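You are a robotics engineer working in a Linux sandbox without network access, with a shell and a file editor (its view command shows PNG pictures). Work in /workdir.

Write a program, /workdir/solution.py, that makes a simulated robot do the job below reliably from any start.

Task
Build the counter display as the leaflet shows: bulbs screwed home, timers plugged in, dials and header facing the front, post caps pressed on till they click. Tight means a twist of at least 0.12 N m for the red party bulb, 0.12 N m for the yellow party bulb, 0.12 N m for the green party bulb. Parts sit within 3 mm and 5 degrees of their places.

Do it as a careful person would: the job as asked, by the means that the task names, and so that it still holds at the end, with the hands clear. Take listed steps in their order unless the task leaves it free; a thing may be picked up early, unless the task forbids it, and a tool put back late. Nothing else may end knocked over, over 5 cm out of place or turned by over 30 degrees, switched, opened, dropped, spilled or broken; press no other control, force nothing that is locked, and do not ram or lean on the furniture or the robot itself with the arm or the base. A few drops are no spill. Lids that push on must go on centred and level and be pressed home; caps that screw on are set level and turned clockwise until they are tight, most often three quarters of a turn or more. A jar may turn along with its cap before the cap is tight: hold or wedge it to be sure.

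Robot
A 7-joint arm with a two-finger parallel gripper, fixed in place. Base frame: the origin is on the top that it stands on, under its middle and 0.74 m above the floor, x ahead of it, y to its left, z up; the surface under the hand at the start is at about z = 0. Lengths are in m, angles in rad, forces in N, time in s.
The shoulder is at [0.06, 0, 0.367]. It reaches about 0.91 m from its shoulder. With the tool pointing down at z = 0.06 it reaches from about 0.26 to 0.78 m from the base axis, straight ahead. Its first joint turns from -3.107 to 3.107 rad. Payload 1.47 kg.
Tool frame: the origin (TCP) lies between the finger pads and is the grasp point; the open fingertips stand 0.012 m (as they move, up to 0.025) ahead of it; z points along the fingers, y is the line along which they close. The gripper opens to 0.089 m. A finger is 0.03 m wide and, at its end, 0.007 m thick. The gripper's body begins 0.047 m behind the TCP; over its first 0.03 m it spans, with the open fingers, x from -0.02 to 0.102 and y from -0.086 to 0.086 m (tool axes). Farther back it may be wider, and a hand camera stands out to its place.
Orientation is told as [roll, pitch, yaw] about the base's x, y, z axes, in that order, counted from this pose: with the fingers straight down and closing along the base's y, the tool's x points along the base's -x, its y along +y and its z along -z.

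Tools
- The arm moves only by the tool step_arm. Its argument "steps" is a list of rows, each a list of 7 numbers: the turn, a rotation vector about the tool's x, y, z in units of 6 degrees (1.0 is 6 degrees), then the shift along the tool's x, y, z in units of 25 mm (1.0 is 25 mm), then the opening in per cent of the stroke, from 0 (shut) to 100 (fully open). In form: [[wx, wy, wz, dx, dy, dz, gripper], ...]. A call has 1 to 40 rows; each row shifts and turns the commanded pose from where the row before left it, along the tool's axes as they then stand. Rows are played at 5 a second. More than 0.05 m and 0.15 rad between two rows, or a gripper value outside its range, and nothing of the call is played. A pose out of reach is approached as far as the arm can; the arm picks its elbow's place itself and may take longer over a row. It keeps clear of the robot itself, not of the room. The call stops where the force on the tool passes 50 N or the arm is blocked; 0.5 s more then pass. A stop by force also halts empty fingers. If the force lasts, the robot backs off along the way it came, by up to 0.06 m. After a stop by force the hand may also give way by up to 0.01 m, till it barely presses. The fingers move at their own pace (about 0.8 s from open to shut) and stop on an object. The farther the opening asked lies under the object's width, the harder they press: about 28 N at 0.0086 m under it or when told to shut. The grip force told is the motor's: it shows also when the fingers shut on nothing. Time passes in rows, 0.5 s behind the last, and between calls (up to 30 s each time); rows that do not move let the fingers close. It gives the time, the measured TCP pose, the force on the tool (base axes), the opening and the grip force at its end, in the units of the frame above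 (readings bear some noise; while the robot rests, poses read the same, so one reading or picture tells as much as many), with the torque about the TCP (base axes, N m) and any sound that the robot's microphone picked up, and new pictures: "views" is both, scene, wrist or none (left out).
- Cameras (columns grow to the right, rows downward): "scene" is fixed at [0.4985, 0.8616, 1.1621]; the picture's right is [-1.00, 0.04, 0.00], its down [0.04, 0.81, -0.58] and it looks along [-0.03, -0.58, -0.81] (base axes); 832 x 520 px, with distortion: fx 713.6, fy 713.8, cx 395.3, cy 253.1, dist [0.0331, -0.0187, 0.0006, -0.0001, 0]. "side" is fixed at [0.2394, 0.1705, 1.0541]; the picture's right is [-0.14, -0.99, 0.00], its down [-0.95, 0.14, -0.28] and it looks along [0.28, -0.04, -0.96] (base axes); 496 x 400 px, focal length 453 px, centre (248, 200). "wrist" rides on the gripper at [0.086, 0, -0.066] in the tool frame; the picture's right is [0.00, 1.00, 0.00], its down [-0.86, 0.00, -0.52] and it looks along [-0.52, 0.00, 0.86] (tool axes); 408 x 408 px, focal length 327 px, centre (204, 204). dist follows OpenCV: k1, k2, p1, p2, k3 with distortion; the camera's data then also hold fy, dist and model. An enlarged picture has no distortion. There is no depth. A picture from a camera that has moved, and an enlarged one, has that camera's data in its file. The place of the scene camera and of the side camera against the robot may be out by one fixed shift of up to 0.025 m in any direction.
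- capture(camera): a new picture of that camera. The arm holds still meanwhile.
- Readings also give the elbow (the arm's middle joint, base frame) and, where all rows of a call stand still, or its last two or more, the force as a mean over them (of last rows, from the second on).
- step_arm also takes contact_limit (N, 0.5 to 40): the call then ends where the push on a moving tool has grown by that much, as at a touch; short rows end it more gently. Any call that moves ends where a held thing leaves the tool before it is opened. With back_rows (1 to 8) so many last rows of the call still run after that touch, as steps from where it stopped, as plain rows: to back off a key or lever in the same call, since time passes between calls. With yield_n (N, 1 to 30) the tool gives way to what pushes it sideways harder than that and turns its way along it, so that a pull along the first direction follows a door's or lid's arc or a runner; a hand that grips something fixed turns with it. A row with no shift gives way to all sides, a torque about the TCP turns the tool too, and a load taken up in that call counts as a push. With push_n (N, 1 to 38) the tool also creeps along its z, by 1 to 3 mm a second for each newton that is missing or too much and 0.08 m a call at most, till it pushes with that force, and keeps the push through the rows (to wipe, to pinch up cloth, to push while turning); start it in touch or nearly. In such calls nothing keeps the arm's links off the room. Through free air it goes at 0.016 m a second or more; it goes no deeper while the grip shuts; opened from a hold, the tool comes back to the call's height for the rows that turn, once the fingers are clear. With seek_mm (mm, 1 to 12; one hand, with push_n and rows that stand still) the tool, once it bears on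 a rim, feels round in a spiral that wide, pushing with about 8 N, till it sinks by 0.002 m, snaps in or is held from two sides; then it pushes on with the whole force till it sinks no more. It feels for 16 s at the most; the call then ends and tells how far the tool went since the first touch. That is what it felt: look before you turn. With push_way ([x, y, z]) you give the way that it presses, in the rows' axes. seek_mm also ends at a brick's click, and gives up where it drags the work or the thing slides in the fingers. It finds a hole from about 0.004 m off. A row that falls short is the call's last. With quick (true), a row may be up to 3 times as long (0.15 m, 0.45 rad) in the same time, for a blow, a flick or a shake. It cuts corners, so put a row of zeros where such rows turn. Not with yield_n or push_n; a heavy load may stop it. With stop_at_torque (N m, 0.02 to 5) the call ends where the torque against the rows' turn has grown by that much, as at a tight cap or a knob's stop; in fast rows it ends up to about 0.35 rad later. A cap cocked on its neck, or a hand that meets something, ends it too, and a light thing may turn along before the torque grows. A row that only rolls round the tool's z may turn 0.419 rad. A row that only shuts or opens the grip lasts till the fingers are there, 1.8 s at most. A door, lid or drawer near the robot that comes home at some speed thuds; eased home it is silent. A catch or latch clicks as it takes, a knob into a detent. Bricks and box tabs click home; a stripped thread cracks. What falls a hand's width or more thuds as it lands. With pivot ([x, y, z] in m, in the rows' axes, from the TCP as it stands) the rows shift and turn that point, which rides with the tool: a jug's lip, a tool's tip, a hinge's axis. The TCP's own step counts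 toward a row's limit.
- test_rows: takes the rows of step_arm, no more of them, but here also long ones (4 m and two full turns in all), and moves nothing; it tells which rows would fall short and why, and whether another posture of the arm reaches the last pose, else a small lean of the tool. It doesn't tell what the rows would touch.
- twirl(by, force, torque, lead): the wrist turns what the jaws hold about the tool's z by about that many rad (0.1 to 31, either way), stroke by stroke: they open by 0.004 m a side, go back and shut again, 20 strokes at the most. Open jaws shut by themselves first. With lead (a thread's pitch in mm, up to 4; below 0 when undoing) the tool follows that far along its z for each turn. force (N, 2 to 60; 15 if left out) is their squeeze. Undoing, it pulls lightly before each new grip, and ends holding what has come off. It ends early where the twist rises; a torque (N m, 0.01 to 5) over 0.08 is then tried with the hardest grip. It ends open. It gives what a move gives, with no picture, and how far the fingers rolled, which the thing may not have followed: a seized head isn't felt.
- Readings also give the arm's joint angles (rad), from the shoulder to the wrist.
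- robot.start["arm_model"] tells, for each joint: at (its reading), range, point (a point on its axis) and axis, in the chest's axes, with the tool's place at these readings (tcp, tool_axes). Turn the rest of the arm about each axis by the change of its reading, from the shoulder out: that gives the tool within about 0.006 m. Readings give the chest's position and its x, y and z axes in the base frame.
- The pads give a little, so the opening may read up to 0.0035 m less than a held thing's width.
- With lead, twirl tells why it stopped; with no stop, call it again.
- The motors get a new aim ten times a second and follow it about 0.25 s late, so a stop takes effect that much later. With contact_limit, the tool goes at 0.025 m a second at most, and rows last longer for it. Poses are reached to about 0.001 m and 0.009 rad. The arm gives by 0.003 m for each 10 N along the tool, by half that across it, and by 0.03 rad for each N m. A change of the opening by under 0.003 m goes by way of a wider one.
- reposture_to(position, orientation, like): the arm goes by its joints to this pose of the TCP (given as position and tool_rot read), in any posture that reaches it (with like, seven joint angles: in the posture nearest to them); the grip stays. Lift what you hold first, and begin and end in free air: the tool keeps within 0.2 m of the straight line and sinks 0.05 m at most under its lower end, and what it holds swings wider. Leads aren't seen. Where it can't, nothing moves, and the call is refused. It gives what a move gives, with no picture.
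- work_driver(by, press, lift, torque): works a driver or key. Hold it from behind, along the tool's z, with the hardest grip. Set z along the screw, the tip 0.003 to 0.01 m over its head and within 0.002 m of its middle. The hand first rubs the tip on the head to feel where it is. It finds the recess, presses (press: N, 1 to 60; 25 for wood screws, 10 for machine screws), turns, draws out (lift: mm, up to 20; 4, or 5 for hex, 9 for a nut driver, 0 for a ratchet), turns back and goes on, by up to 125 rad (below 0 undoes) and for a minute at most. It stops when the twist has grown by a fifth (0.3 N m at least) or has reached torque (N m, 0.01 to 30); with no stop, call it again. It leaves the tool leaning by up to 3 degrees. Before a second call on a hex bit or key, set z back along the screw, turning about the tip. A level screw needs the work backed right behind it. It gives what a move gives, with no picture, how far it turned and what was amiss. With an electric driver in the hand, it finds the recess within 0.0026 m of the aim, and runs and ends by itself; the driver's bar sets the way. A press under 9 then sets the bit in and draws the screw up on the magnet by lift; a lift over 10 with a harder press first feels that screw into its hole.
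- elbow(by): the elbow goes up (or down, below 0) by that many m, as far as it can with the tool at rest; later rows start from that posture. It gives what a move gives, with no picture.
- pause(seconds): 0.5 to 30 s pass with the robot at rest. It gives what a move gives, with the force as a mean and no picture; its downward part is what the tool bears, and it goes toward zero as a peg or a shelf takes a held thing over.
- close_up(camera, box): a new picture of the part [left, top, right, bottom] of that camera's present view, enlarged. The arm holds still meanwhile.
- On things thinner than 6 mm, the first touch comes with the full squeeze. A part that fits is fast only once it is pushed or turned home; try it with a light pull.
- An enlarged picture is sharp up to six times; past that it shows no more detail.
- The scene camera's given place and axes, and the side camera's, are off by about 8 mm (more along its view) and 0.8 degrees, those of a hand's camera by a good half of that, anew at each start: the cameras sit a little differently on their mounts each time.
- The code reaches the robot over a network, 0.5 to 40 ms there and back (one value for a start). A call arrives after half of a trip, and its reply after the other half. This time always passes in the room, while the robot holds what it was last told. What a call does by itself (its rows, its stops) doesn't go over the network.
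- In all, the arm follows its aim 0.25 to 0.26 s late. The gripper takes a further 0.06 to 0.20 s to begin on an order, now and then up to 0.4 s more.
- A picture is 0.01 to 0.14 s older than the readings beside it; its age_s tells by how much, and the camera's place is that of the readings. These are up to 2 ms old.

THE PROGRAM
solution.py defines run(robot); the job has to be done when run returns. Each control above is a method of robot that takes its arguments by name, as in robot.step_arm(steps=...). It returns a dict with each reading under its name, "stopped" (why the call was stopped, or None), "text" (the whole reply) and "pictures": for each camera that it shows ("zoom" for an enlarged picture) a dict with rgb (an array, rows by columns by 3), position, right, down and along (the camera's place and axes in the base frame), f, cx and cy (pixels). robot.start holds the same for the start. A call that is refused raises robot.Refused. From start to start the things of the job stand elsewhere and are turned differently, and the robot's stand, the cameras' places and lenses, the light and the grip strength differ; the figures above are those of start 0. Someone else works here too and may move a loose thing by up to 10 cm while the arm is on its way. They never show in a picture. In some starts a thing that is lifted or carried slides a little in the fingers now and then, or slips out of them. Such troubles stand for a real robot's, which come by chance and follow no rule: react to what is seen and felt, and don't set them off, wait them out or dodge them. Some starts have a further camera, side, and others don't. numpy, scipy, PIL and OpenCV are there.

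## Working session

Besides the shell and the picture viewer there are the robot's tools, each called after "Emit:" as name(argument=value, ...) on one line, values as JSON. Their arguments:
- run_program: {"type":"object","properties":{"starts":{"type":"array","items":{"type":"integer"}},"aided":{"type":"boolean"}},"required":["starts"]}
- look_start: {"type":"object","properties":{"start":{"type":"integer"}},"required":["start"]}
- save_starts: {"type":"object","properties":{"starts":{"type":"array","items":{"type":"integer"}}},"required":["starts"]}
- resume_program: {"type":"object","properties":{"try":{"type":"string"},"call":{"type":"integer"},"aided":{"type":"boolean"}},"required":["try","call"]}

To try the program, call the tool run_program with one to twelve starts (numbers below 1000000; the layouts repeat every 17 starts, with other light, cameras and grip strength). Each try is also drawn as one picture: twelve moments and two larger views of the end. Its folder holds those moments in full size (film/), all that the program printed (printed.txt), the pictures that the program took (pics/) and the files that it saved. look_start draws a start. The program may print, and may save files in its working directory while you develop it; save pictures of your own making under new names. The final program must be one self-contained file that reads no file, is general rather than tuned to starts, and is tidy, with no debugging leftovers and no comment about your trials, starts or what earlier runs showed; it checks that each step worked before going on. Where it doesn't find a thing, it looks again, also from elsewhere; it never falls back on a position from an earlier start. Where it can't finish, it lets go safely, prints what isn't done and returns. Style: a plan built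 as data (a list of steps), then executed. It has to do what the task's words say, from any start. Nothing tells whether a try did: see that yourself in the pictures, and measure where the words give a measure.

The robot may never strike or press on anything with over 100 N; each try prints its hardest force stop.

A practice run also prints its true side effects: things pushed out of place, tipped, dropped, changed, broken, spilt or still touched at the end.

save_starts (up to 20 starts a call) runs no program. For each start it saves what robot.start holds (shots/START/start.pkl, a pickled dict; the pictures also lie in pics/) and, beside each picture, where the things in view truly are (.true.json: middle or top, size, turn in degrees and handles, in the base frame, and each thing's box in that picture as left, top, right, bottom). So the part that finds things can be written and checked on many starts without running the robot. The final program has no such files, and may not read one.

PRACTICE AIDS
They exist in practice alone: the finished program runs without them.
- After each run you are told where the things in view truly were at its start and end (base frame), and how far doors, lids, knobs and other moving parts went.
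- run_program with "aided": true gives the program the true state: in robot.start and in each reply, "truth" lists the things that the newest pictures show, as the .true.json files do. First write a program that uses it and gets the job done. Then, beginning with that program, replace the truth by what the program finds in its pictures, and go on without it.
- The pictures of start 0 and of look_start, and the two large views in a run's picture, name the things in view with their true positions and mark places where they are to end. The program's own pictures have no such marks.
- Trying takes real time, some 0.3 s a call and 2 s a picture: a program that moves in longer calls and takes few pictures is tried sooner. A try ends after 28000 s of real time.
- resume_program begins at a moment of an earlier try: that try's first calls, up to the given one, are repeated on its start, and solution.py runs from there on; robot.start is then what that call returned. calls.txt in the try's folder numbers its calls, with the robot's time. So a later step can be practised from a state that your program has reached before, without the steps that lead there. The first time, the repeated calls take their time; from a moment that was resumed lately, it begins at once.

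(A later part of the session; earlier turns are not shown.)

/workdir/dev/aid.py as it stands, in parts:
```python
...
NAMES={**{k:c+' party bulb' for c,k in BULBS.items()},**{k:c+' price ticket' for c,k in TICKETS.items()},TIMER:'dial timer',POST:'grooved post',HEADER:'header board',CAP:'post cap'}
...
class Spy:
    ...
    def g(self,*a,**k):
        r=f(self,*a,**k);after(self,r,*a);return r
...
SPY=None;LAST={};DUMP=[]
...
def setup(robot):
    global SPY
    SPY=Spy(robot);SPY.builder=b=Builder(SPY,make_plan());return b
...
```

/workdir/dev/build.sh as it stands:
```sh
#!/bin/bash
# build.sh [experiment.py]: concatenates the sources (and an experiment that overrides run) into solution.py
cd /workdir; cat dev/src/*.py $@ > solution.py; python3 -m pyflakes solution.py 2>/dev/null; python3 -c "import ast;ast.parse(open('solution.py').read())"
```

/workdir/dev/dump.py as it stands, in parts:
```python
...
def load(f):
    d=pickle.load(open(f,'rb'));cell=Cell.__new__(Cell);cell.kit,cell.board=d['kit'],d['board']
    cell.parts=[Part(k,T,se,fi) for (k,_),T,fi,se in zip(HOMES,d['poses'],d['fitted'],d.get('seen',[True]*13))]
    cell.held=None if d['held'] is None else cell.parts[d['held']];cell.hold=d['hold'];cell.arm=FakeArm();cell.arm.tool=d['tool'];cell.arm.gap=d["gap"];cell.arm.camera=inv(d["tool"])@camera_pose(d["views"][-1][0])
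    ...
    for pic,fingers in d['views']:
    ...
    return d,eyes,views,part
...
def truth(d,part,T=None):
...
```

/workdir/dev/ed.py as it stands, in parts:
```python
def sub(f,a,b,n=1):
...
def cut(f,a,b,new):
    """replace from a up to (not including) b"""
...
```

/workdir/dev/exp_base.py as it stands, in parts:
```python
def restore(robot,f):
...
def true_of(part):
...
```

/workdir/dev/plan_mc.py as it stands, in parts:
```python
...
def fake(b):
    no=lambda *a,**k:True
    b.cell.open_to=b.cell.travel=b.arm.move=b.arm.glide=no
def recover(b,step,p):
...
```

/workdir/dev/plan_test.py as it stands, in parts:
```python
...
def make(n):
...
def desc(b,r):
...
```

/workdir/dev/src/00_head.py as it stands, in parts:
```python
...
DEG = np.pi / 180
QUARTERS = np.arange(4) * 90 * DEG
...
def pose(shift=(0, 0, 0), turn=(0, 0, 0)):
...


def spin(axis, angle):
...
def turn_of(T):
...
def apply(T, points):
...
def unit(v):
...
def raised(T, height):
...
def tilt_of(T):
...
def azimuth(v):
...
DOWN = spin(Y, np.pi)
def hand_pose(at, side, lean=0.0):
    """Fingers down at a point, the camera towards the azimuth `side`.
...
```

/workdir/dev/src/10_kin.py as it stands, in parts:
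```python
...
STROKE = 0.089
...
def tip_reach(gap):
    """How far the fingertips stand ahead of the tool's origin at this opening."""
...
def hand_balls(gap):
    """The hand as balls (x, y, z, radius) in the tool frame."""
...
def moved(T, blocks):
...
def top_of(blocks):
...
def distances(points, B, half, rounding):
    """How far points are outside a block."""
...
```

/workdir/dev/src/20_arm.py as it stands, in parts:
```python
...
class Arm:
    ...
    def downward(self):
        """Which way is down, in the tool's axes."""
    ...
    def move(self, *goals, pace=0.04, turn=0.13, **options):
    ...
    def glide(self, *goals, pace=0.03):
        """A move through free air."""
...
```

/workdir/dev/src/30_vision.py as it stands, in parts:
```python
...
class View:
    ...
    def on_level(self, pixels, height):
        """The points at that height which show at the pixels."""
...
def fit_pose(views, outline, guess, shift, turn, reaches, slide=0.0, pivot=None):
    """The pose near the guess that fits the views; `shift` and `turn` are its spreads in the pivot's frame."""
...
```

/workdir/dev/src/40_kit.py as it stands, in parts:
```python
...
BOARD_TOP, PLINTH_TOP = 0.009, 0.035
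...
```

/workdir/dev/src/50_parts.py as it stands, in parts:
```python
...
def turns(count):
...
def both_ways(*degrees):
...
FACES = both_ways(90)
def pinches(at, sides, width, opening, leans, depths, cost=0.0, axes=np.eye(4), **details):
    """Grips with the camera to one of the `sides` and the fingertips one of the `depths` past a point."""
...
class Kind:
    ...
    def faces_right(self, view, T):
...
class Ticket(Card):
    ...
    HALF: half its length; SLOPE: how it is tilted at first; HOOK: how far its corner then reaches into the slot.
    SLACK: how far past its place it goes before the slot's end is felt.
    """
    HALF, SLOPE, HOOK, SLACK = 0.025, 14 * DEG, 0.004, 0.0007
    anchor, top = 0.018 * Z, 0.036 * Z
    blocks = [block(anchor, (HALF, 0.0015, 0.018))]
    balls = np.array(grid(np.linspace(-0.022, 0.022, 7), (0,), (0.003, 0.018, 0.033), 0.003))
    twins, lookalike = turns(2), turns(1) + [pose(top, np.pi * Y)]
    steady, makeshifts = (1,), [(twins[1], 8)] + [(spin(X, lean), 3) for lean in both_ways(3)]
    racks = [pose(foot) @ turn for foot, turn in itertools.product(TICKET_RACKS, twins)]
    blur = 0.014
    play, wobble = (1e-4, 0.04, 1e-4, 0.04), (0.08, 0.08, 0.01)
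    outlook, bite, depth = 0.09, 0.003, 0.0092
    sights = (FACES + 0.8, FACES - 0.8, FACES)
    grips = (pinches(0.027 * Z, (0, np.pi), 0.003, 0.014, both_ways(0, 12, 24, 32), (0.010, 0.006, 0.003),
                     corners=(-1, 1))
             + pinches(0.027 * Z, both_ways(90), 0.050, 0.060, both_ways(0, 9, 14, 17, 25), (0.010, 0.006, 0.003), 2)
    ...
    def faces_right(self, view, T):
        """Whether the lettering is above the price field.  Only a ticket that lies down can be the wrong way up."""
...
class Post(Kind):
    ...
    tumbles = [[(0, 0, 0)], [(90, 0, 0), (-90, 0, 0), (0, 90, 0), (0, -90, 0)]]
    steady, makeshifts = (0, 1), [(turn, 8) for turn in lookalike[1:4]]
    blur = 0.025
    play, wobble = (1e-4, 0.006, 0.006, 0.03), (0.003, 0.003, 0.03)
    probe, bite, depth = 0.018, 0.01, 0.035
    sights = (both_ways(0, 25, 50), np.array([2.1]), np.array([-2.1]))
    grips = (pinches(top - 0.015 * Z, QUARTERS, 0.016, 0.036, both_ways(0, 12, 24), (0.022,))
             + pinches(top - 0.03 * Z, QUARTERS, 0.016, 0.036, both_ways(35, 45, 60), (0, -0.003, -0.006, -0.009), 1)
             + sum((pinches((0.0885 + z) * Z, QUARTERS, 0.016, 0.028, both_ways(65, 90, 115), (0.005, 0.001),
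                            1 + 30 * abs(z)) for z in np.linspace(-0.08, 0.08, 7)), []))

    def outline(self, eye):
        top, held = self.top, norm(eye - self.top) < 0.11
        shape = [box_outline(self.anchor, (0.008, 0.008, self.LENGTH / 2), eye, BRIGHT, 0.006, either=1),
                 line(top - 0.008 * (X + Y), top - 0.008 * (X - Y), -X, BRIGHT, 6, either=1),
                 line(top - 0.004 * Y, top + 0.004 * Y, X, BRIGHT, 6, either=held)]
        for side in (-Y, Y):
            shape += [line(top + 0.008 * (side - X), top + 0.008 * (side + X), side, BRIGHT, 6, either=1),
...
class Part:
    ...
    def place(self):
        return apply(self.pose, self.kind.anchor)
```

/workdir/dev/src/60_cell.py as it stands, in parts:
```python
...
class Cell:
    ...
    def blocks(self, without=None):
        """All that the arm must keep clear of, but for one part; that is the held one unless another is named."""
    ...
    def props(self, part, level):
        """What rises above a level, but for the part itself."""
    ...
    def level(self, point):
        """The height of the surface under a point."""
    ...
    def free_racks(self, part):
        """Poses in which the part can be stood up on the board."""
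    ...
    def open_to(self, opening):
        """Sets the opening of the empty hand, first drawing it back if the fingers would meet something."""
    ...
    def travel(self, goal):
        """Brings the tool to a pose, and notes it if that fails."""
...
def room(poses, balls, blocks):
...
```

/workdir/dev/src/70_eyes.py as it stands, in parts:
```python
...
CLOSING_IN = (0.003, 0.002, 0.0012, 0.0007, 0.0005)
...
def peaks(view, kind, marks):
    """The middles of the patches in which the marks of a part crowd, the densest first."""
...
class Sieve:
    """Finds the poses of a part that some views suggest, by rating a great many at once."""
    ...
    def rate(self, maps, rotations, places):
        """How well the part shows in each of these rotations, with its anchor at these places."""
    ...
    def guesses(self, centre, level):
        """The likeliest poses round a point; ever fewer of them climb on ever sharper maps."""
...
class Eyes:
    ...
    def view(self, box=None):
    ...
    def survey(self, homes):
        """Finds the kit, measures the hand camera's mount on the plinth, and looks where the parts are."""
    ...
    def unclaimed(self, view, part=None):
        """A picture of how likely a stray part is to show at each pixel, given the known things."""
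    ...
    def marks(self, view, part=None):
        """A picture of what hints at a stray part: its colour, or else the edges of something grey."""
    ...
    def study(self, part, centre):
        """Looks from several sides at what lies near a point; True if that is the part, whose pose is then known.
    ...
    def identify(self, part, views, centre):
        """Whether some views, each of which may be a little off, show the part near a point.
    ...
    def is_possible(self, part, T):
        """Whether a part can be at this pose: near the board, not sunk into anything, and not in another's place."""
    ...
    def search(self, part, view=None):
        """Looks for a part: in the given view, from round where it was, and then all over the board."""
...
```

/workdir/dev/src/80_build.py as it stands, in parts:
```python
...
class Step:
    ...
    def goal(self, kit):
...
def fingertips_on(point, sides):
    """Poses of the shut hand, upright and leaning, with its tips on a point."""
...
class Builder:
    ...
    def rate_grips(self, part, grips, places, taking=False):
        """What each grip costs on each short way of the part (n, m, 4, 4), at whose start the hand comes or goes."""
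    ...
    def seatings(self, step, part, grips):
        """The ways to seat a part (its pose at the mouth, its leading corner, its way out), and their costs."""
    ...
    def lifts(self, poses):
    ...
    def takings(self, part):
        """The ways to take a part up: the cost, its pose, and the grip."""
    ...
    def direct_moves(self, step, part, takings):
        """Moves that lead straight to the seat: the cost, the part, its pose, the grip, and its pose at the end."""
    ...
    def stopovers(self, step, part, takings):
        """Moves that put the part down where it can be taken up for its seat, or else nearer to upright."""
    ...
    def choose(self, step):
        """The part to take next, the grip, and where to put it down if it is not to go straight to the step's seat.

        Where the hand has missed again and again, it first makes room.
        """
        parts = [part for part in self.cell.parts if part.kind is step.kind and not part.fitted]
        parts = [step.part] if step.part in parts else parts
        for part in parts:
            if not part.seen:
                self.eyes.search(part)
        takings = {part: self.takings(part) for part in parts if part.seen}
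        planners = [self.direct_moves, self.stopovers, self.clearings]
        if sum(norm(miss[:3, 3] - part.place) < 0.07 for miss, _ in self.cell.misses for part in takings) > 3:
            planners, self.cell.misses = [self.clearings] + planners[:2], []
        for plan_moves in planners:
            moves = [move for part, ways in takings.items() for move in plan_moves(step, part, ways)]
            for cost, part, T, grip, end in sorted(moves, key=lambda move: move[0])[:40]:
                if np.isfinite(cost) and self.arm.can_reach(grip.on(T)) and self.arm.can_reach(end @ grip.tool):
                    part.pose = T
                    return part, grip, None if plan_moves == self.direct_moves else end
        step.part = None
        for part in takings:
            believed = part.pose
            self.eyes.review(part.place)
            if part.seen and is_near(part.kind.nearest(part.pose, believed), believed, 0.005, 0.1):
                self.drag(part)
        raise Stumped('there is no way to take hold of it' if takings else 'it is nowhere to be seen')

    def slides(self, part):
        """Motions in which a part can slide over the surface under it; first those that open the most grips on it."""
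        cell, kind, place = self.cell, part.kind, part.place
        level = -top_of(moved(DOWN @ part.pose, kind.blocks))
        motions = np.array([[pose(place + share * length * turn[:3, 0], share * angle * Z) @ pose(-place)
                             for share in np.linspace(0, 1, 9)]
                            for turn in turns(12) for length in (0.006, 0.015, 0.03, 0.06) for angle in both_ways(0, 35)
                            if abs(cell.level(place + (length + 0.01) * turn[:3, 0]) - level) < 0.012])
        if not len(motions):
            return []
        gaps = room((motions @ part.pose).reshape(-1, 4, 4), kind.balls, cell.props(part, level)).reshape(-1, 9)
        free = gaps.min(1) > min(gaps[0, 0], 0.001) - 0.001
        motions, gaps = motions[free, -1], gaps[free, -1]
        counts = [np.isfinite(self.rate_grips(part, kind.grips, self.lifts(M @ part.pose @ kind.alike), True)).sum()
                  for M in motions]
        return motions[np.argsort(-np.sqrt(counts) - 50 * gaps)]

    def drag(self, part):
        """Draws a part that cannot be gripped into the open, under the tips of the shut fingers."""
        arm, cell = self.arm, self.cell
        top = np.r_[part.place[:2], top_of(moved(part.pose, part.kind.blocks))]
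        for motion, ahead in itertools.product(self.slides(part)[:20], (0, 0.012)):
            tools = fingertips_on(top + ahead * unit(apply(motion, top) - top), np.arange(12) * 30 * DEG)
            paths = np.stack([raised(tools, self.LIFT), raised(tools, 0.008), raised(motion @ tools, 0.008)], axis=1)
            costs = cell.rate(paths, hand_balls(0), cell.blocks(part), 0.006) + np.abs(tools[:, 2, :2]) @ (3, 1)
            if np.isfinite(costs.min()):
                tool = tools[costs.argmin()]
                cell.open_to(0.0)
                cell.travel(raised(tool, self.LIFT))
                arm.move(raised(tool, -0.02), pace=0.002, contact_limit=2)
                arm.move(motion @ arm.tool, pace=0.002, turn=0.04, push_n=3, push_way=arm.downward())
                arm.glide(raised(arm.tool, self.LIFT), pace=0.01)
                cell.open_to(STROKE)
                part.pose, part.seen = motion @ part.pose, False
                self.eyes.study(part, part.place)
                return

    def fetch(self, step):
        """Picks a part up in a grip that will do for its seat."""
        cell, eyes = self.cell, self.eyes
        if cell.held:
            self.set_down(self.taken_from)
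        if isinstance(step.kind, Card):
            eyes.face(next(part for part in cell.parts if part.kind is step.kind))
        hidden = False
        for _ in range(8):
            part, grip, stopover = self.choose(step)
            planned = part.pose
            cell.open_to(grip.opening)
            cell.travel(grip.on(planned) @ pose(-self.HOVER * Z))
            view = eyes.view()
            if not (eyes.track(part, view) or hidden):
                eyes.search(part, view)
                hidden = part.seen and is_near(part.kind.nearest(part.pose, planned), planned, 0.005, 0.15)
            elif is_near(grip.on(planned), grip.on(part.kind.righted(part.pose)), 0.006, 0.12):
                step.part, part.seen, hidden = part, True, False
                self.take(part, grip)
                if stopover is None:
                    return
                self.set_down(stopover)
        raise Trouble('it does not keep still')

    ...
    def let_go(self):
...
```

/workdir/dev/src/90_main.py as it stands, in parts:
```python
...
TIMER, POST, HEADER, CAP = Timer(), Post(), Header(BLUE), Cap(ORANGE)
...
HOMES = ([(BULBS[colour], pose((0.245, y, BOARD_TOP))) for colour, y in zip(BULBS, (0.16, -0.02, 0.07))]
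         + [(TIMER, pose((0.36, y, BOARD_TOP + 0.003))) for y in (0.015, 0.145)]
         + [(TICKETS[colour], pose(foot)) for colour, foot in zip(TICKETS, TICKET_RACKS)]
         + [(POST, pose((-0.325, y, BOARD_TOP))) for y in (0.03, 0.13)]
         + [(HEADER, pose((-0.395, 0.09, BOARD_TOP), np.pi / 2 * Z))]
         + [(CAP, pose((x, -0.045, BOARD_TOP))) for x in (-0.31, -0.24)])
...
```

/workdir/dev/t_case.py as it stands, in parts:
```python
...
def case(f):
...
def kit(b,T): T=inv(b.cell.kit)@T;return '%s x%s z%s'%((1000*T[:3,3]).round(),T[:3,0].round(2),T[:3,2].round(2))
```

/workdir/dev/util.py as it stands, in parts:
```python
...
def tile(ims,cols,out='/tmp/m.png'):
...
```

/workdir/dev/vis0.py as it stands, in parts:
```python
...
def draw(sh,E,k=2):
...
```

```bash
cd /workdir/dev; cat > t_tmp.py <<'E'
from t_case import *
b,p=case('061_start250/d0325_spot6.pkl');print(kit(b,p.pose))
b.cell.travel=lambda T:print('tool',kit(b,T@pose(tip_reach(0)*Z)))
b.eyes.study=lambda *a:0
b.drag(p);print(kit(b,p.pose))
b,p=case('061_start250/d0455_spot7.pkl');print(kit(b,p.pose),[q.seen for q in b.cell.parts],kit(b,b.cell.parts[6].pose));tk=b.takings(p);print(len(tk));step=b.plan[7]
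print('direct',sorted(round(m[0],1) for m in b.direct_moves(step,p,tk))[:5])
for m in sorted(b.stopovers(step,p,tk),key=lambda m:m[0])[:8]: print(round(m[0],1),desc(b,(p,m[3],m[4])))
print('seatings',np.sort(b.seatings(step,p,p.kind.grips)[1].min(1))[:12],'racks',len(b.cell.free_racks(p)))
r=b.rate_grips(p,p.kind.grips,b.lifts(b.cell.free_racks(p))).min(1)
print([(round(tilt_of(g.tool@DOWN)/DEG),round(1000*g.width),round(c,1)) for g,c in zip(p.kind.grips,r) if np.isfinite(c) and g.cost>=4])
E
OMP_NUM_THREADS=1 python t_tmp.py; cd ..; cat > dev/exp_drag.py <<'E'
def run(robot):
    b=setup(robot);cell,arm=b.cell,b.arm;b.eyes.survey(HOMES);step=b.plan[8 if norm(cell.kit[:2,3]-(.256,.12))<.02 else 5]
    b.fetch(step);part=step.part
    cell.travel(cell.kit@pose((-.05,.15,.03),(0,.5,0) if part.kind is POST else (.3,0,0))@inv(cell.hold));b.let_go();b.eyes.search(part);print('start',true_of(part))
    sign=1
    for lean_ax,lean,side,push in ((X,0,0,3),(X,0,90,3),(X,0,0,6),(X,.2,0,3),(X,.4,0,3),(Y,.2,0,3),(Y,.4,0,3)):
        t=min([t for t in SPY.things if t['name']==NAMES[part.kind]],key=lambda t:norm(part.place-t['centre']));top=np.r_[t['centre'][:2],top_of(moved(part.pose,part.kind.blocks))]
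        cell.open_to(0);sign=-sign
        tools=np.array([hand_pose(top,azimuth(part.pose[:,2])+s+side*DEG)@spin(lean_ax,l)@pose(-tip_reach(0)*Z) for s in (0,np.pi) for l in (lean,-lean)])
        costs=cell.rate(np.stack([raised(tools,.04),raised(tools,.008)],1),hand_balls(0),cell.blocks(part))
        if not np.isfinite(costs.min()): continue
        tool=tools[costs.argmin()]
        cell.travel(raised(tool,.03));arm.move(raised(tool,-.005),pace=.002,contact_limit=2)
        d=cell.kit[:3,:3]@(.01*sign,.01*sign,0);M=pose(d);t0=arm.tool
        r=arm.move(M@arm.tool,pace=.002,turn=.04,push_n=push,push_way=arm.downward());f=arm.force;mv=1000*cell.kit[:3,:3].T@(arm.tool-t0)[:3,3]
        arm.glide(raised(arm.tool,.06));cell.open_to(.06);v=b.eyes.view();print('AFTER',lean_ax,lean,side,push,f,mv,'touch z %.1f'%(1000*(t0-tool)[2,3]),true_of(part))
_pr=print
def print(*a,**k):
    if a and str(a[0]) in ('AFTER','start'): _pr(*a,**k)
E
bash dev/build.sh dev/aid.py dev/exp_base.py dev/exp_drag.py
```

```text
[-115.   23.   35.] x[ 1.   -0.07  0.  ] z[-0.  0.  1.]
tool [-104.   29.  111.] x[-1.  0. -0.] z[-0.   -0.74 -0.67]
[-63.  53.  35.] x[ 1.   -0.07  0.  ] z[-0.  0.  1.]
[-150.  143.   11.] x[-0.87  0.5  -0.  ] z[0.5  0.87 0.  ] [True, True, True, True, True, True, False, True, True, True, True, True, True] [-63.  55.  35.] x[ 1.   -0.07 -0.  ] z[-0.   -0.03  1.  ]
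56
direct [np.float64(inf), np.float64(inf), np.float64(inf), np.float64(inf), np.float64(inf)]
34.9 lean 0 seat 90 w50 d50 STOP Ticket [-56. 150.] tilt 89
35.0 lean 0 seat 90 w50 d50 STOP Ticket [-25. 168.] tilt 89
35.0 lean 15 seat 75 w50 d50 STOP Ticket [-156.  150.] tilt 89
35.1 lean 15 seat 105 w50 d50 STOP Ticket [-125.  168.] tilt 89
35.7 lean 30 seat 60 w50 d50 STOP Ticket [-49. 143.] tilt 89
inf lean 30 seat 60 w50 d50 STOP Ticket [-245.  114.] tilt 0
inf lean 45 seat 55 w61 d100 STOP Ticket [-245.  114.] tilt 0
seatings [0.28 0.31 0.32 0.33 0.34 0.34 0.35 0.39 0.4  0.42 0.42 0.43] racks 6
[]
```

Emit:
run_program(starts=[2,14], aided=true)

```text
start 2: the program ran to its end; ended at 177 s after 105 calls; force stops 0; side effects: none; picture: runs/062_start2/film.png
truly, at the start (base frame, m): grooved post middle [0.286, 0.445, 0.098], turned -90.0 degrees; grooved post middle [0.386, 0.445, 0.098], turned -90.0 degrees; header board middle [0.346, 0.515, 0.074], turned 0.0 degrees; red price ticket middle [0.371, 0.365, 0.027], turned -90.0 degrees; yellow price ticket middle [0.441, 0.365, 0.027], turned -90.0 degrees; green price ticket middle [0.301, 0.365, 0.027], turned -90.0 degrees; post cap middle [0.211, 0.43, 0.018], turned -90.0 degrees; post cap middle [0.206, 0.375, 0.018], turned 6.0 degrees; red party bulb middle [0.425, -0.144, 0.048], turned -33.0 degrees; yellow party bulb middle [0.236, -0.125, 0.048], turned -90.0 degrees; green party bulb middle [0.326, -0.125, 0.048], turned -90.0 degrees; dial timer middle [0.271, -0.24, 0.04], turned -90.0 degrees; dial timer middle [0.395, -0.255, 0.04], turned -45.0 degrees; display leaflet middle [0.596, 0.12, 0.133], turned -90.0 degrees; display kit board middle [0.326,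 0.12, 0.019], turned -90.0 degrees; display plinth middle [0.256, 0.12, 0.04], turned -90.0 degrees
truly, at the end (base frame, m): grooved post middle [0.405, 0.059, 0.017], turned 10.0 degrees; grooved post middle [0.386, 0.445, 0.098], turned -90.0 degrees; header board middle [0.346, 0.515, 0.074], turned 0.0 degrees; red price ticket middle [0.371, 0.365, 0.027], turned -90.0 degrees; yellow price ticket middle [0.441, 0.365, 0.027], turned -90.0 degrees; green price ticket middle [0.301, 0.365, 0.027], turned -90.0 degrees; post cap middle [0.211, 0.43, 0.018], turned -90.0 degrees; post cap middle [0.206, 0.375, 0.018], turned 6.0 degrees; red party bulb middle [0.425, -0.144, 0.048], turned -33.0 degrees; yellow party bulb middle [0.236, -0.125, 0.048], turned -90.0 degrees; green party bulb middle [0.326, -0.125, 0.048], turned -90.0 degrees; dial timer middle [0.271, -0.24, 0.04], turned -90.0 degrees; dial timer middle [0.395, -0.255, 0.04], turned -45.0 degrees; display kit board middle [0.326, 0.12, 0.019], turned -90.0 degrees; display plinth middle [0.256, 0.12, 0.04], turned -90.0 degrees; display leaflet middle [0.596, 0.12, 0.133], turned -90.0 degrees
start [ 60.6 150.5  17. ] yaw 15.0 tilt 90
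AFTER [1. 0. 0.] 0 0 3 [ 0.2 -2.5  4.5] [-9.7 -9.2 -1.5] touch z -3.7 [ 60.6 150.5  17. ] yaw 10.0 tilt 90
AFTER [1. 0. 0.] 0 90 3 [-1.8  1.2  3.4] [ 9.5  8.6 -0.2] touch z -5.1 [ 60.6 150.5  17. ] yaw 10.0 tilt 90
AFTER [1. 0. 0.] 0 0 6 [ 0.7 -2.   4.6] [-9.7 -8.4 -1.1] touch z -4.1 [ 60.6 150.5  17. ] yaw 10.0 tilt 90
AFTER [1. 0. 0.] 0.2 0 3 [-0.3  0.3  1.1] [10.6  9.4 -1.7] touch z -4.3 [ 60.6 149.5  17. ] yaw 10.0 tilt 90
AFTER [1. 0. 0.] 0.4 0 3 [ 1.1 -1.8  3.1] [-10.6  -9.3  -0.1] touch z -3.4 [ 60.6 149.5  17. ] yaw 10.0 tilt 90
AFTER [0. 1. 0.] 0.2 0 3 [ 0.4 -0.5  2.6] [10.1 10.   0. ] touch z -2.1 [ 60.6 149.5  17. ] yaw 10.0 tilt 90
AFTER [0. 1. 0.] 0.4 0 3 [-0.5 -2.4  4.3] [ -9.5 -11.6  -0. ] touch z 0.7 [ 60.6 149.5  17. ] yaw 10.0 tilt 90

start 14: the program ran to its end; ended at 175 s after 104 calls; force stops 0; side effects: none; picture: runs/062_start14/film.png
truly, at the start (base frame, m): grooved post middle [0.286, 0.345, 0.098], turned -90.0 degrees; grooved post middle [0.386, 0.345, 0.098], turned -90.0 degrees; header board middle [0.346, 0.415, 0.074], turned 0.0 degrees; red price ticket middle [0.371, 0.265, 0.027], turned -90.0 degrees; yellow price ticket middle [0.441, 0.265, 0.027], turned -90.0 degrees; green price ticket middle [0.301, 0.265, 0.027], turned -90.0 degrees; post cap middle [0.231, 0.336, 0.018], turned -117.0 degrees; post cap middle [0.211, 0.26, 0.018], turned -90.0 degrees; red party bulb middle [0.432, -0.241, 0.048], turned 42.0 degrees; yellow party bulb middle [0.236, -0.225, 0.048], turned -90.0 degrees; green party bulb middle [0.312, -0.244, 0.048], turned 47.0 degrees; dial timer middle [0.271, -0.34, 0.04], turned -90.0 degrees; dial timer middle [0.401, -0.34, 0.04], turned -90.0 degrees; display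 leaflet middle [0.596, 0.02, 0.133], turned -90.0 degrees; shipping label middle [0.243, 0.565, 0.075], turned -90.0 degrees; label feeder middle [0.269, 0.565, 0.038], turned -90.0 degrees
truly, at the end (base frame, m): grooved post middle [0.286, 0.345, 0.098], turned -90.0 degrees; grooved post middle [0.386, 0.345, 0.098], turned -90.0 degrees; header board middle [0.346, 0.415, 0.074], turned 0.0 degrees; red price ticket middle [0.383, 0.072, 0.011], turned -90.0 degrees; yellow price ticket middle [0.441, 0.265, 0.027], turned -90.0 degrees; green price ticket middle [0.301, 0.265, 0.027], turned -90.0 degrees; post cap middle [0.231, 0.336, 0.018], turned -117.0 degrees; post cap middle [0.211, 0.26, 0.018], turned -90.0 degrees; red party bulb middle [0.432, -0.241, 0.048], turned 42.0 degrees; yellow party bulb middle [0.236, -0.225, 0.048], turned -90.0 degrees; green party bulb middle [0.312, -0.244, 0.048], turned 47.0 degrees; dial timer middle [0.271, -0.34, 0.04], turned -90.0 degrees; dial timer middle [0.401, -0.34, 0.04], turned -90.0 degrees; display kit board middle [0.326, 0.02, 0.019], turned -90.0 degrees; display plinth middle [0.256, 0.02, 0.04], turned -90.0 degrees; display leaflet middle [0.596, 0.02, 0.133], turned -90.0 degrees
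start [-50.3 126.5  11. ] yaw -90.0 tilt 90
AFTER [1. 0. 0.] 0 0 3 [ 1.7 -1.3  2.8] [-10.4  -8.7   0.1] touch z 0.0 [-51.3 126.5  11. ] yaw -90.0 tilt 90
AFTER [1. 0. 0.] 0 90 3 [-1.2  0.3  2.9] [11.1  9.6 -0.2] touch z 0.1 [-51.3 126.5  11. ] yaw -90.0 tilt 90
AFTER [1. 0. 0.] 0 0 6 [ 2.9 -2.4  6.9] [-8.7 -6.9 -0.2] touch z 0.0 [-51.3 126.5  11. ] yaw -90.0 tilt 90
AFTER [1. 0. 0.] 0.2 0 3 [-1.1  0.7  2.7] [ 9.3  9.1 -0.4] touch z 0.9 [-51.3 126.5  11. ] yaw -90.0 tilt 90
AFTER [1. 0. 0.] 0.4 0 3 [ 1.4 -1.   2.3] [-10.1  -8.5  -0.2] touch z 1.7 [-51.3 126.5  11. ] yaw -90.0 tilt 90
AFTER [0. 1. 0.] 0.2 0 3 [ 0.2 -0.3  0.4] [10.1 10.  -0.8] touch z 2.9 [-51.3 126.5  11. ] yaw -90.0 tilt 90
AFTER [0. 1. 0.] 0.4 0 3 [ 1.1 -0.5  2.6] [ -9.3 -10.   -0.1] touch z 6.0 [-51.3 126.5  11. ] yaw -90.0 tilt 90
```

```bash
cd /workdir/dev; cat > /tmp/e.py <<'E'
import sys; sys.path.insert(0,'/workdir/dev')
from ed import *
cut('8','    def slides(self, part):','    def fetch(self, step):','''    def slides(self, part):
        """Motions in which a part can slide over the surface under it; first those that open the most grips on it."""
        cell, kind, place = self.cell, part.kind, part.place
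        angles = both_ways(0, 35 * part.is_on_plinth)
        motions = np.array([[pose(place + share * length * way, share * angle * Z) @ pose(-place)
                             for share in np.linspace(0, 1, 12)]
                            for way in (cell.kit @ turns(12))[:, :3, 0] for length in (0.007, 0.015, 0.03, 0.06, 0.11)
                            for angle in angles if abs(cell.level(place + (length + 0.01) * way) - part.bottom) < 0.012])
        if not len(motions):
            return []
        gaps = room(np.concatenate(motions) @ part.pose, kind.balls, cell.props(part, part.bottom)).reshape(-1, 12)
        free = gaps.min(1) > min(gaps[0, 0], 0.001) - 0.001
        motions, gaps = motions[free, -1], gaps[free, -1]
        counts = [np.isfinite(self.rate_grips(part, kind.grips, self.lifts(M @ part.pose @ kind.alike), True)).sum()
                  for M in motions]
        return motions[np.argsort(-np.sqrt(counts) - 50 * gaps)]

    def shoves(self, part):
        """Ways to slide a part: the poses of the shut hand to choose from, its motion, and whether it presses on top.

        The fingertips take a part along by its top only on the smooth plinth; elsewhere they push it from behind.
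        """
        blocks = moved(part.pose, part.kind.blocks)
        for motion in self.slides(part)[:25]:
            if part.is_on_plinth and isinstance(part.kind, Card) and abs(part.pose[2, 1]) > 0.5:
                yield fingertips_on((*part.place[:2], top_of(blocks)), np.arange(12) * 30 * DEG), motion, True
            elif not turn_of(motion).any():
                way = unit(motion[:3, 3])
                behind = part.place - np.arange(0, 0.15, 0.001)[:, None] * way
                behind = behind[np.argmax(np.min([distances(behind, *piece) for piece in blocks], axis=0) > 0.013)]
                tools = fingertips_on((*behind[:2], part.bottom), azimuth(way) + FACES)
                yield tools[room(tools, hand_balls(0), blocks) > 0.001], pose(0.006 * way) @ motion, False

    def shove(self, part):
        """Slides a part that cannot be gripped into the open, and looks how it lies then."""
        arm, cell = self.arm, self.cell
        for tools, motion, pressing in self.shoves(part):
            paths = np.stack([raised(tools, 0.06), raised(tools, 0.008), raised(motion @ tools, 0.008)], axis=1)
            costs = cell.rate(paths, hand_balls(0), cell.blocks(part), 0.004) + np.abs(tools[:, 2, :2]) @ (3, 1)
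            if np.isfinite(costs).any():
                tool = tools[costs.argmin()]
                cell.open_to(0.0)
                cell.travel(raised(tool, 0.06))
                arm.move(raised(tool, -0.012), pace=0.002, contact_limit=2)
                if pressing:
                    arm.move(motion @ arm.tool, pace=0.002, turn=0.04, push_n=3, push_way=arm.downward())
                else:
                    arm.glide(raised(arm.tool, 0.0015))
                    arm.move(motion @ arm.tool, pace=0.004, contact_limit=6)
                arm.move(raised(arm.tool, 0.06), pace=0.005, contact_limit=10)
                cell.open_to(STROKE)
                part.pose, part.seen = motion @ part.pose, False
                self.eyes.study(part, part.place)
                return

''')
sub('8','self.drag(part)','self.shove(part)')
sub('5','''        return apply(self.pose, self.kind.anchor)
''','''        return apply(self.pose, self.kind.anchor)

    @property
    def bottom(self):
        return -top_of(moved(DOWN @ self.pose, self.kind.blocks))

    @property
    def is_on_plinth(self):
        return self.bottom > PLINTH_TOP - 0.004
''')
sub('5','''             + sum((pinches((0.0885 + z) * Z, QUARTERS, 0.016, 0.028, both_ways(65, 90, 115), (0.005, 0.001),
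                            1 + 30 * abs(z)) for z in np.linspace(-0.08, 0.08, 7)), []))''','''             + sum((pinches((0.0885 + z) * Z, QUARTERS, 0.016, opening, leans, depths, cost + 30 * abs(z))
                    for z in np.linspace(-0.08, 0.08, 7) for opening, leans, depths, cost in (
                        (0.028, both_ways(65, 90, 115), (0.005, 0.001), 1), (0.0205, FACES, (-0.002,), 6))), []))''')
sub('5','steady, makeshifts = (1,), [(twins','steady, makeshifts = (0, 1), [(twins')
E
python /tmp/e.py; bash build.sh; sed -i 's/b.cell.open_to=b.cell.travel=b.arm.move=b.arm.glide=no/b.cell.open_to=b.cell.travel=b.arm.move=b.arm.glide=no;b.eyes.study=lambda p,c:setattr(p,"seen",True)/' plan_mc.py; cat > t_tmp.py <<'E'
from t_case import *
for f,i in (('061_start241/d0485_spot9.pkl',9),('061_start250/d0325_spot6.pkl',6),('061_start250/d0455_spot7.pkl',7),('052_start235/d0311_spot5.pkl',5),('052_start225/d0278_spot5.pkl',5),('052_start221/d0399_spot6.pkl',6),('052_start227/d0148_spot2.pkl',2)):
    b,p=case(f);print(f,recover(b,b.plan[i],p),flush=True)
b,p=case('061_start241/d0485_spot9.pkl');p.pose=pose(-.014*b.cell.kit[:3,1])@p.pose;print(recover(b,b.plan[9],p))
E
cat > t_tmp2.py <<'E'
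from t_case import *
for n in (0,2,3,6,7,14):
    b=make(n);p=b.cell.parts[5]
    for s,q in zip(b.plan[:5],b.cell.parts): q.pose=s.goal(b.cell.kit);q.fitted=True
    G=[g for g in p.kind.grips if tilt_of(g.tool@DOWN)>.5 and g.width>.01 and g.corners]
    for q in b.cell.parts[6:8]: q.pose=p.pose
    print(n,'racks',np.isfinite(b.rate_grips(p,G,b.lifts(b.cell.board@np.array(p.kind.racks)))).sum(0),'seats',[np.isfinite(b.seatings(b.plan[i],p,G)[1].min(1)).sum() for i in (5,6,7)])
E
export OMP_NUM_THREADS=1; (timeout 200 python t_tmp.py > /tmp/a.txt 2>&1 & timeout 200 python t_tmp2.py > /tmp/b.txt 2>&1; wait); cat /tmp/a.txt /tmp/b.txt
python - <<'E'
import glob,cv2,numpy as np
ims=[]
for d in sorted(glob.glob('/workdir/runs/061_*')):
    if glob.glob(d+'/d*fallen*'):
        import pickle
        v=pickle.load(open(glob.glob(d+'/d*fallen*')[0],'rb'))['views'][0][0]['rgb'][...,::-1].copy();cv2.putText(v,d[-3:],(5,25),0,.8,(0,0,255),2);ims.append(v)
ims+=[np.zeros_like(ims[0])]*(-len(ims)%5)
cv2.imwrite('/tmp/m.png',np.vstack([np.hstack(ims[i:i+5]) for i in range(0,len(ims),5)]))
E
```

```text
061_start241/d0485_spot9.pkl ['lean 0 seat 90 w16 d60 STOP Post [-116.  116.] tilt 89 (1s)', 'lean 30 seat 60 w16 d15 (0s)']
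061_start250/d0325_spot6.pkl ['DRAG 0 0', 'DRAG 0 0', 'DRAG 0 0', 'FAIL']
061_start250/d0455_spot7.pkl ['lean 0 seat 90 w50 d50 STOP Ticket [-56. 150.] tilt 89 (2s)', 'lean 53 seat 37 w50 d50 STOP Ticket [ 60. 159.] tilt 0 (2s)', 'lean 12 seat 12 w3 d10 (1s)']
052_start235/d0311_spot5.pkl ['DRAG 0 0', 'DRAG 0 0', 'DRAG 0 0', 'FAIL']
052_start225/d0278_spot5.pkl ['DRAG 0 0', 'DRAG 0 0', 'DRAG 0 0', 'FAIL']
052_start221/d0399_spot6.pkl ['DRAG 15 0', 'lean 45 seat 135 w50 d50 STOP Ticket [-78. 155.] tilt 89 (1s)', 'lean 53 seat 37 w50 d50 (0s)']
052_start227/d0148_spot2.pkl ['DRAG 0 0', 'DRAG 0 0', 'DRAG 0 0', 'FAIL']
['DRAG 0 0', 'DRAG 0 0', 'DRAG 0 0', 'FAIL']
0 racks [0 0 0 0 0 0] seats [np.int64(12), np.int64(12), np.int64(12)]
2 racks [4 4 2 2 0 0] seats [np.int64(0), np.int64(0), np.int64(0)]
3 racks [0 0 0 0 0 0] seats [np.int64(12), np.int64(12), np.int64(0)]
6 racks [0 0 0 0 0 0] seats [np.int64(12), np.int64(12), np.int64(12)]
7 racks [2 2 2 2 0 0] seats [np.int64(0), np.int64(0), np.int64(12)]
14 racks [2 2 2 2 0 0] seats [np.int64(0), np.int64(0), np.int64(0)]
```

View /tmp/m.png

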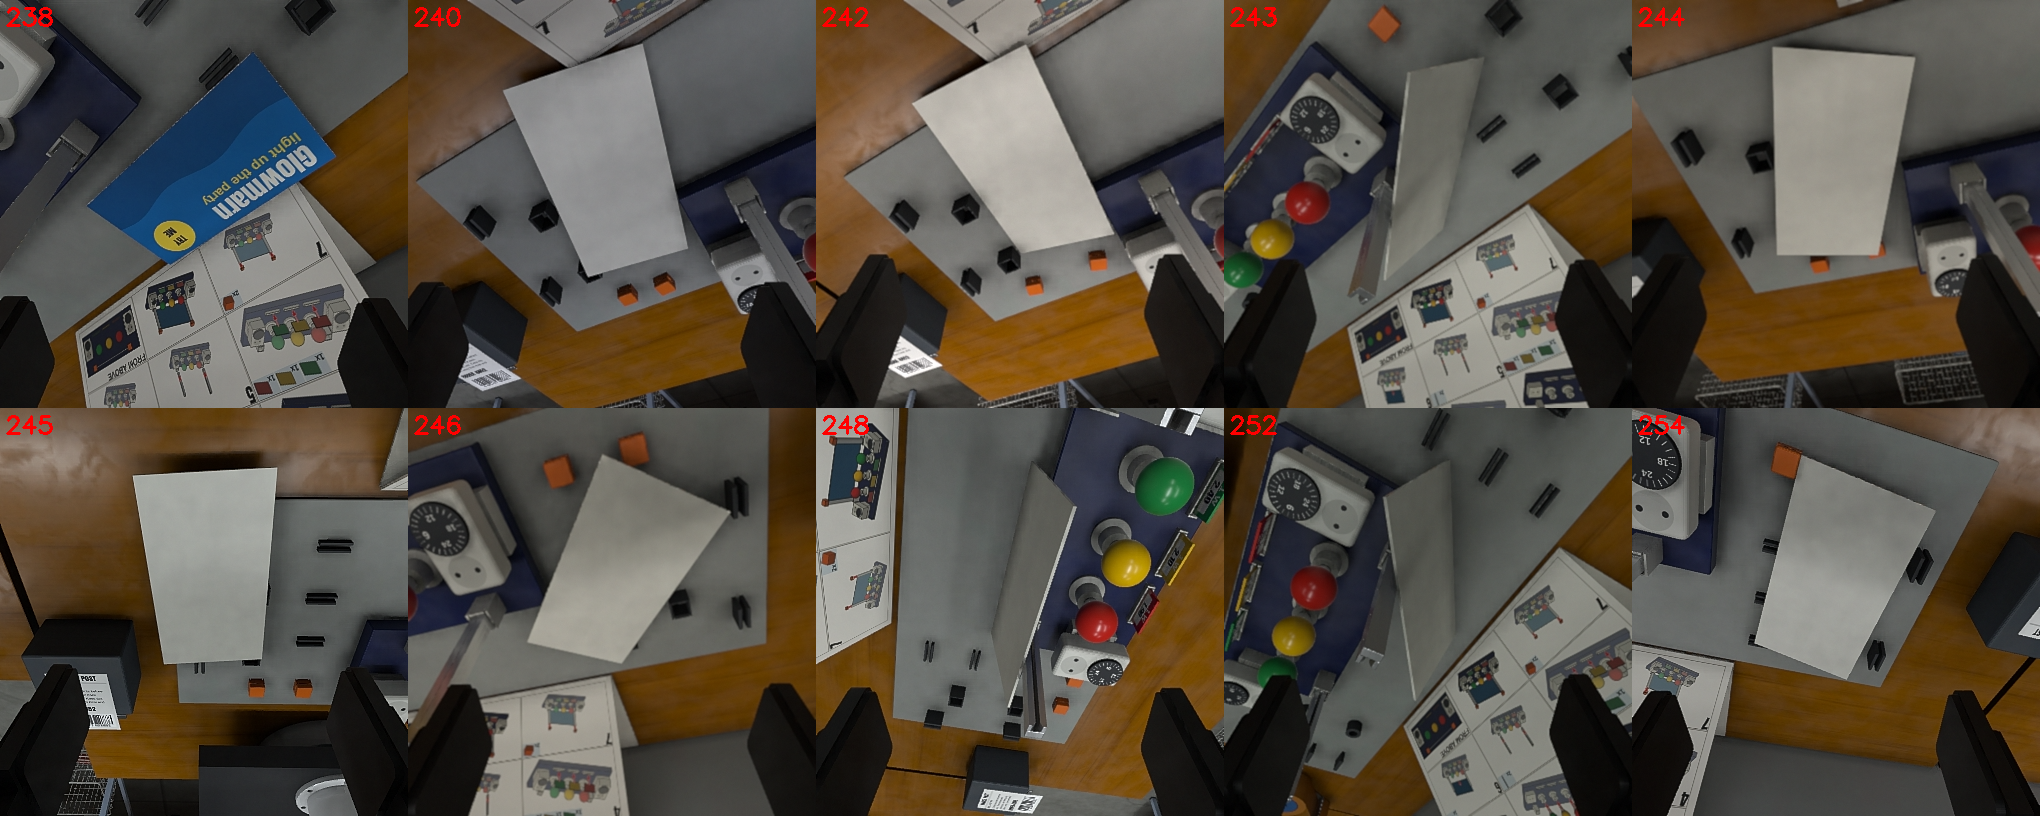

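```bash
cd /workdir/dev; cat > /tmp/e.py <<'E'
import sys; sys.path.insert(0,'/workdir/dev')
from ed import *
cut('8','        for motion in self.slides(part)[:25]:','    def shove(self, part):','''        for motion in self.slides(part):
            if part.is_on_plinth and isinstance(part.kind, Card) and abs(part.pose[2, 1]) > 0.5:
                yield fingertips_on((*part.place[:2], top_of(blocks)), np.arange(12) * 30 * DEG), motion, True
            elif not turn_of(motion).any():
                way = unit(motion[:3, 3])
                behind = part.place - np.arange(0, 0.2, 0.001)[:, None] * way
                gaps = np.min([distances(behind, *piece) for piece in blocks], axis=0)
                for gap, sides in ((0.013, FACES), (0.02, FACES + np.pi / 2)):
                    tools = fingertips_on((*behind[np.argmax(gaps > gap), :2], part.bottom), azimuth(way) + sides)
                    yield tools[room(tools, hand_balls(0), blocks) > 0.001], pose(0.006 * way) @ motion, False

''')
sub('8','cell.blocks(part), 0.004) + np.abs','cell.blocks(part), 0.002) + np.abs')
E
python /tmp/e.py; bash build.sh; cat > t_tmp2.py <<'E'
from dump import *
ims=[]
for f in sorted(glob.glob('/workdir/runs/061_*/d*fallen*')):
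    d,eyes,views,part=load(f);part.seen=False;t,_=truth(d,part);t0=time.time()
    d1,e1,v1,p1=load(glob.glob(f.split('/d0')[0]+'/d*first*')[0]);p1.seen=False
    pk=[[int(1000*norm((v.on_level(px,t['centre'][2])-t['centre']))) for px in itertools.islice(peaks(v,part.kind,e.marks(v,p)),3)] for v,e,p in [(v1[0],e1,p1)]+[(v,eyes,part) for v in views]]
    r=eyes.identify(part,views,np.array(t['centre'])+(.02,-.015,0));print(f[21:26],pk,r,(1000*(part.place-t['centre'])).round(),round(tilt_of(part.pose)/DEG),t['tilt'],'%.0fs'%(time.time()-t0),flush=True)
    ims.append(draw(views[0],[(part.kind.outline,part.pose)]))
tile(ims,5)
E
export OMP_NUM_THREADS=1; (timeout 200 python t_tmp.py > /tmp/a.txt 2>&1 & timeout 200 python t_tmp2.py > /tmp/b.txt 2>&1; wait); cat /tmp/a.txt /tmp/b.txt
```

```text
061_start241/d0485_spot9.pkl ['lean 0 seat 90 w16 d60 STOP Post [-116.  116.] tilt 89 (1s)', 'lean 30 seat 60 w16 d15 (0s)']
061_start250/d0325_spot6.pkl ['DRAG 0 0', 'DRAG 0 0', 'DRAG 0 0', 'FAIL']
061_start250/d0455_spot7.pkl ['lean 0 seat 90 w50 d50 STOP Ticket [-56. 150.] tilt 89 (3s)', 'lean 53 seat 37 w50 d50 STOP Ticket [ 60. 159.] tilt 0 (3s)', 'lean 12 seat 12 w3 d10 (1s)']
052_start235/d0311_spot5.pkl ['DRAG 0 0', 'DRAG 0 0', 'DRAG 0 0', 'FAIL']
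052_start225/d0278_spot5.pkl ['DRAG 0 0', 'DRAG 0 0', 'DRAG 0 0', 'FAIL']
052_start221/d0399_spot6.pkl ['DRAG 15 0', 'lean 45 seat 135 w50 d50 STOP Ticket [-78. 155.] tilt 89 (1s)', 'lean 53 seat 37 w50 d50 (0s)']
052_start227/d0148_spot2.pkl ['DRAG 13 0', 'DRAG 0 0', 'DRAG 0 0', 'FAIL']
['DRAG 116 0', 'lean 25 seat 65 w16 d31 (0s)']
rt238 [[23, 159, 153], [31, 157, 175], [19, 150, 175], [19, 152, 155]] True [-0.  0. -5.] 90 90 4s
rt240 [[], [], [], []] True [-1.  1.  0.] 84 96 4s
rt242 [[], [], [], []] True [-0. -0.  1.] 78 79 4s
rt243 [[], [], [], []] False [ -1. -51.  10.] 6 34 4s
rt244 [[], [], [], []] True [ 1. -1. -0.] 85 95 4s
rt245 [[], [], [], []] True [-1. -0.  1.] 88 92 4s
rt246 [[], [], [], []] True [-1.  0.  1.] 83 84 3s
rt248 [[], [], [], []] False [-49. -25.  27.] 1 13 3s
rt252 [[], [], [], []] True [ 1.  1. -0.] 155 25 4s
rt254 [[], [], [], []] True [-0.  0.  1.] 78 102 4s
```

```bash
cd /workdir/dev; sed -n '/^def fit_pose/,/^def /p;/^class Fit/,/^def /p;/^def match_edges/,/^def /p' src/30_vision.py | head -90; cat > t_tmp2.py <<'E'
from dump import *
ims=[]
for f in sorted(glob.glob('/workdir/runs/061_start2[45][382]/d*fallen*')):
    d,eyes,views,part=load(f);part.seen=False;t,G=truth(d,part);kind=part.kind
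    if t['tilt']>60: continue
    fits=[fit_pose(views,kind.outline,g,0.01,0.2,CLOSING_IN,pivot=g@pose(kind.anchor)) for s in (1,-1) for g in [pose(t['centre'],t['yaw']*DEG*Z)@spin(X,s*t['tilt']*DEG)@pose(-kind.anchor)]]
    T,r=max(fits,key=lambda p:p[1].merit);print(f[21:26],'true fit sup %.2f n %d merit %.0f'%(r.support,r.count,r.merit),[kind.faces_right(v,T) for v in views],eyes.is_possible(part,T))
    sieve=Sieve(kind,views,[np.float32(0.4+0.6*(eyes.unclaimed(v,part)>0.15)) for v in views])
    for g in sieve.guesses(np.array(t['centre'])+(.02,-.015,0),.009): print('   ',(1000*(apply(g,kind.anchor)-t['centre'])).round(),round(tilt_of(g)/DEG))
    ims+=[draw(v,[(kind.outline,T)]) for v in views]
tile(ims,3)
E
OMP_NUM_THREADS=1 timeout 200 python t_tmp2.py
```

```text
def match_edges(view, outline, T, reach, slide=0.0):
    """Visible edge points of a shape at T in the camera's frame, their matches in the picture, and which are good."""
    shape = outline(inv(T)[:3, 3])
    shape = shape[view.sees(apply(view.pose @ T, shape[:, :3]))]
    if len(shape) < 4:
        return np.zeros((0, 3)), np.zeros((0, 2)), np.zeros((0, 2)), np.zeros(0, bool)
    at, normals = edge_pixels(view, shape, T)
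    scale = view.focal[0] / np.median(apply(T, shape[:, :3])[:, 2])
    if slide:
        at = at + best_shift(view, shape, at, normals, slide * scale)[0]
    offsets, strength = contrasts(view, shape, at, normals, max(1.5, reach * scale))
    peaks = (strength[:, 1:-1] >= strength[:, :-2]) & (strength[:, 1:-1] >= strength[:, 2:])
    best = (strength[:, 1:-1] * peaks * (1 - 0.5 * (offsets[1:-1] / offsets[-1]) ** 2)).argmax(1)
    rows = np.arange(len(best))
    before, top, after = (strength[rows, best + i] for i in range(3))
    fraction = np.clip(0.5 * (before - after) / np.minimum(before - 2 * top + after, -1e-9), -0.5, 0.5)
    offset = offsets[best + 1] + fraction * (offsets[1] - offsets[0])
    return shape[:, :3], at + offset[:, None] * normals, normals, peaks[rows, best] & (top > 0.015)


@dataclass
class Fit:
class Fit:
    """Fitted parameters, the number of edges in view, and how many of them the pictures bear out."""
    """Fitted parameters, the number of edges in view, and how many of them the pictures bear out."""
    values: np.ndarray
    values: np.ndarray
    tried: int
    tried: int
    count: int
    count: int


    @property
    @property
    def support(self):
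    def support(self):
        return self.count / max(self.tried, 1)
        return self.count / max(self.tried, 1)


    @property
    @property
    def merit(self):
    def merit(self):
        return self.count * self.support
        return self.count * self.support




def fit(terms, spread, reaches, slide=0.0):
def fit(terms, spread, reaches, slide=0.0):
def fit_pose(views, outline, guess, shift, turn, reaches, slide=0.0, pivot=None):
    """The pose near the guess that fits the views; `shift` and `turn` are its spreads in the pivot's frame."""
    pivot = guess if pivot is None else pivot
    rest = inv(pivot) @ guess
    terms = [(view, outline, lambda values, seen=inv(view.pose) @ pivot: seen @ nudge(values) @ rest) for view in views]
    result = fit(terms, np.r_[np.broadcast_to(shift, 3), np.broadcast_to(turn, 3)], reaches, slide)
    return pivot @ nudge(result.values) @ rest, result


def ramp(values, low, high):
rt243 true fit sup 0.91 n 253 merit 229 [np.True_, np.True_, np.True_] True
    [0. 0. 0.] 145
    [-26.   6. -50.] 94
    [-28. -10. -48.] 96
    [-26.  11. -51.] 92
    [-61.  61.  -5.] 31
rt248 true fit sup 0.93 n 254 merit 237 [np.True_, np.True_, True] True
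    [ 46. -67. -69.] 92
    [ 58. -55. -69.] 88
    [ 84. -27. -69.] 89
    [ 42. -71. -69.] 88
    [ 66. -46. -68.] 86
rt252 true fit sup 0.88 n 253 merit 221 [np.True_, np.True_, np.True_] True
    [-49.  12. -42.] 103
    [-48.  23.  -5.] 2
    [ -9. -39.  -8.] 3
    [-20. -34.  -7.] 8
    [-22. -16.  -8.] 1
```

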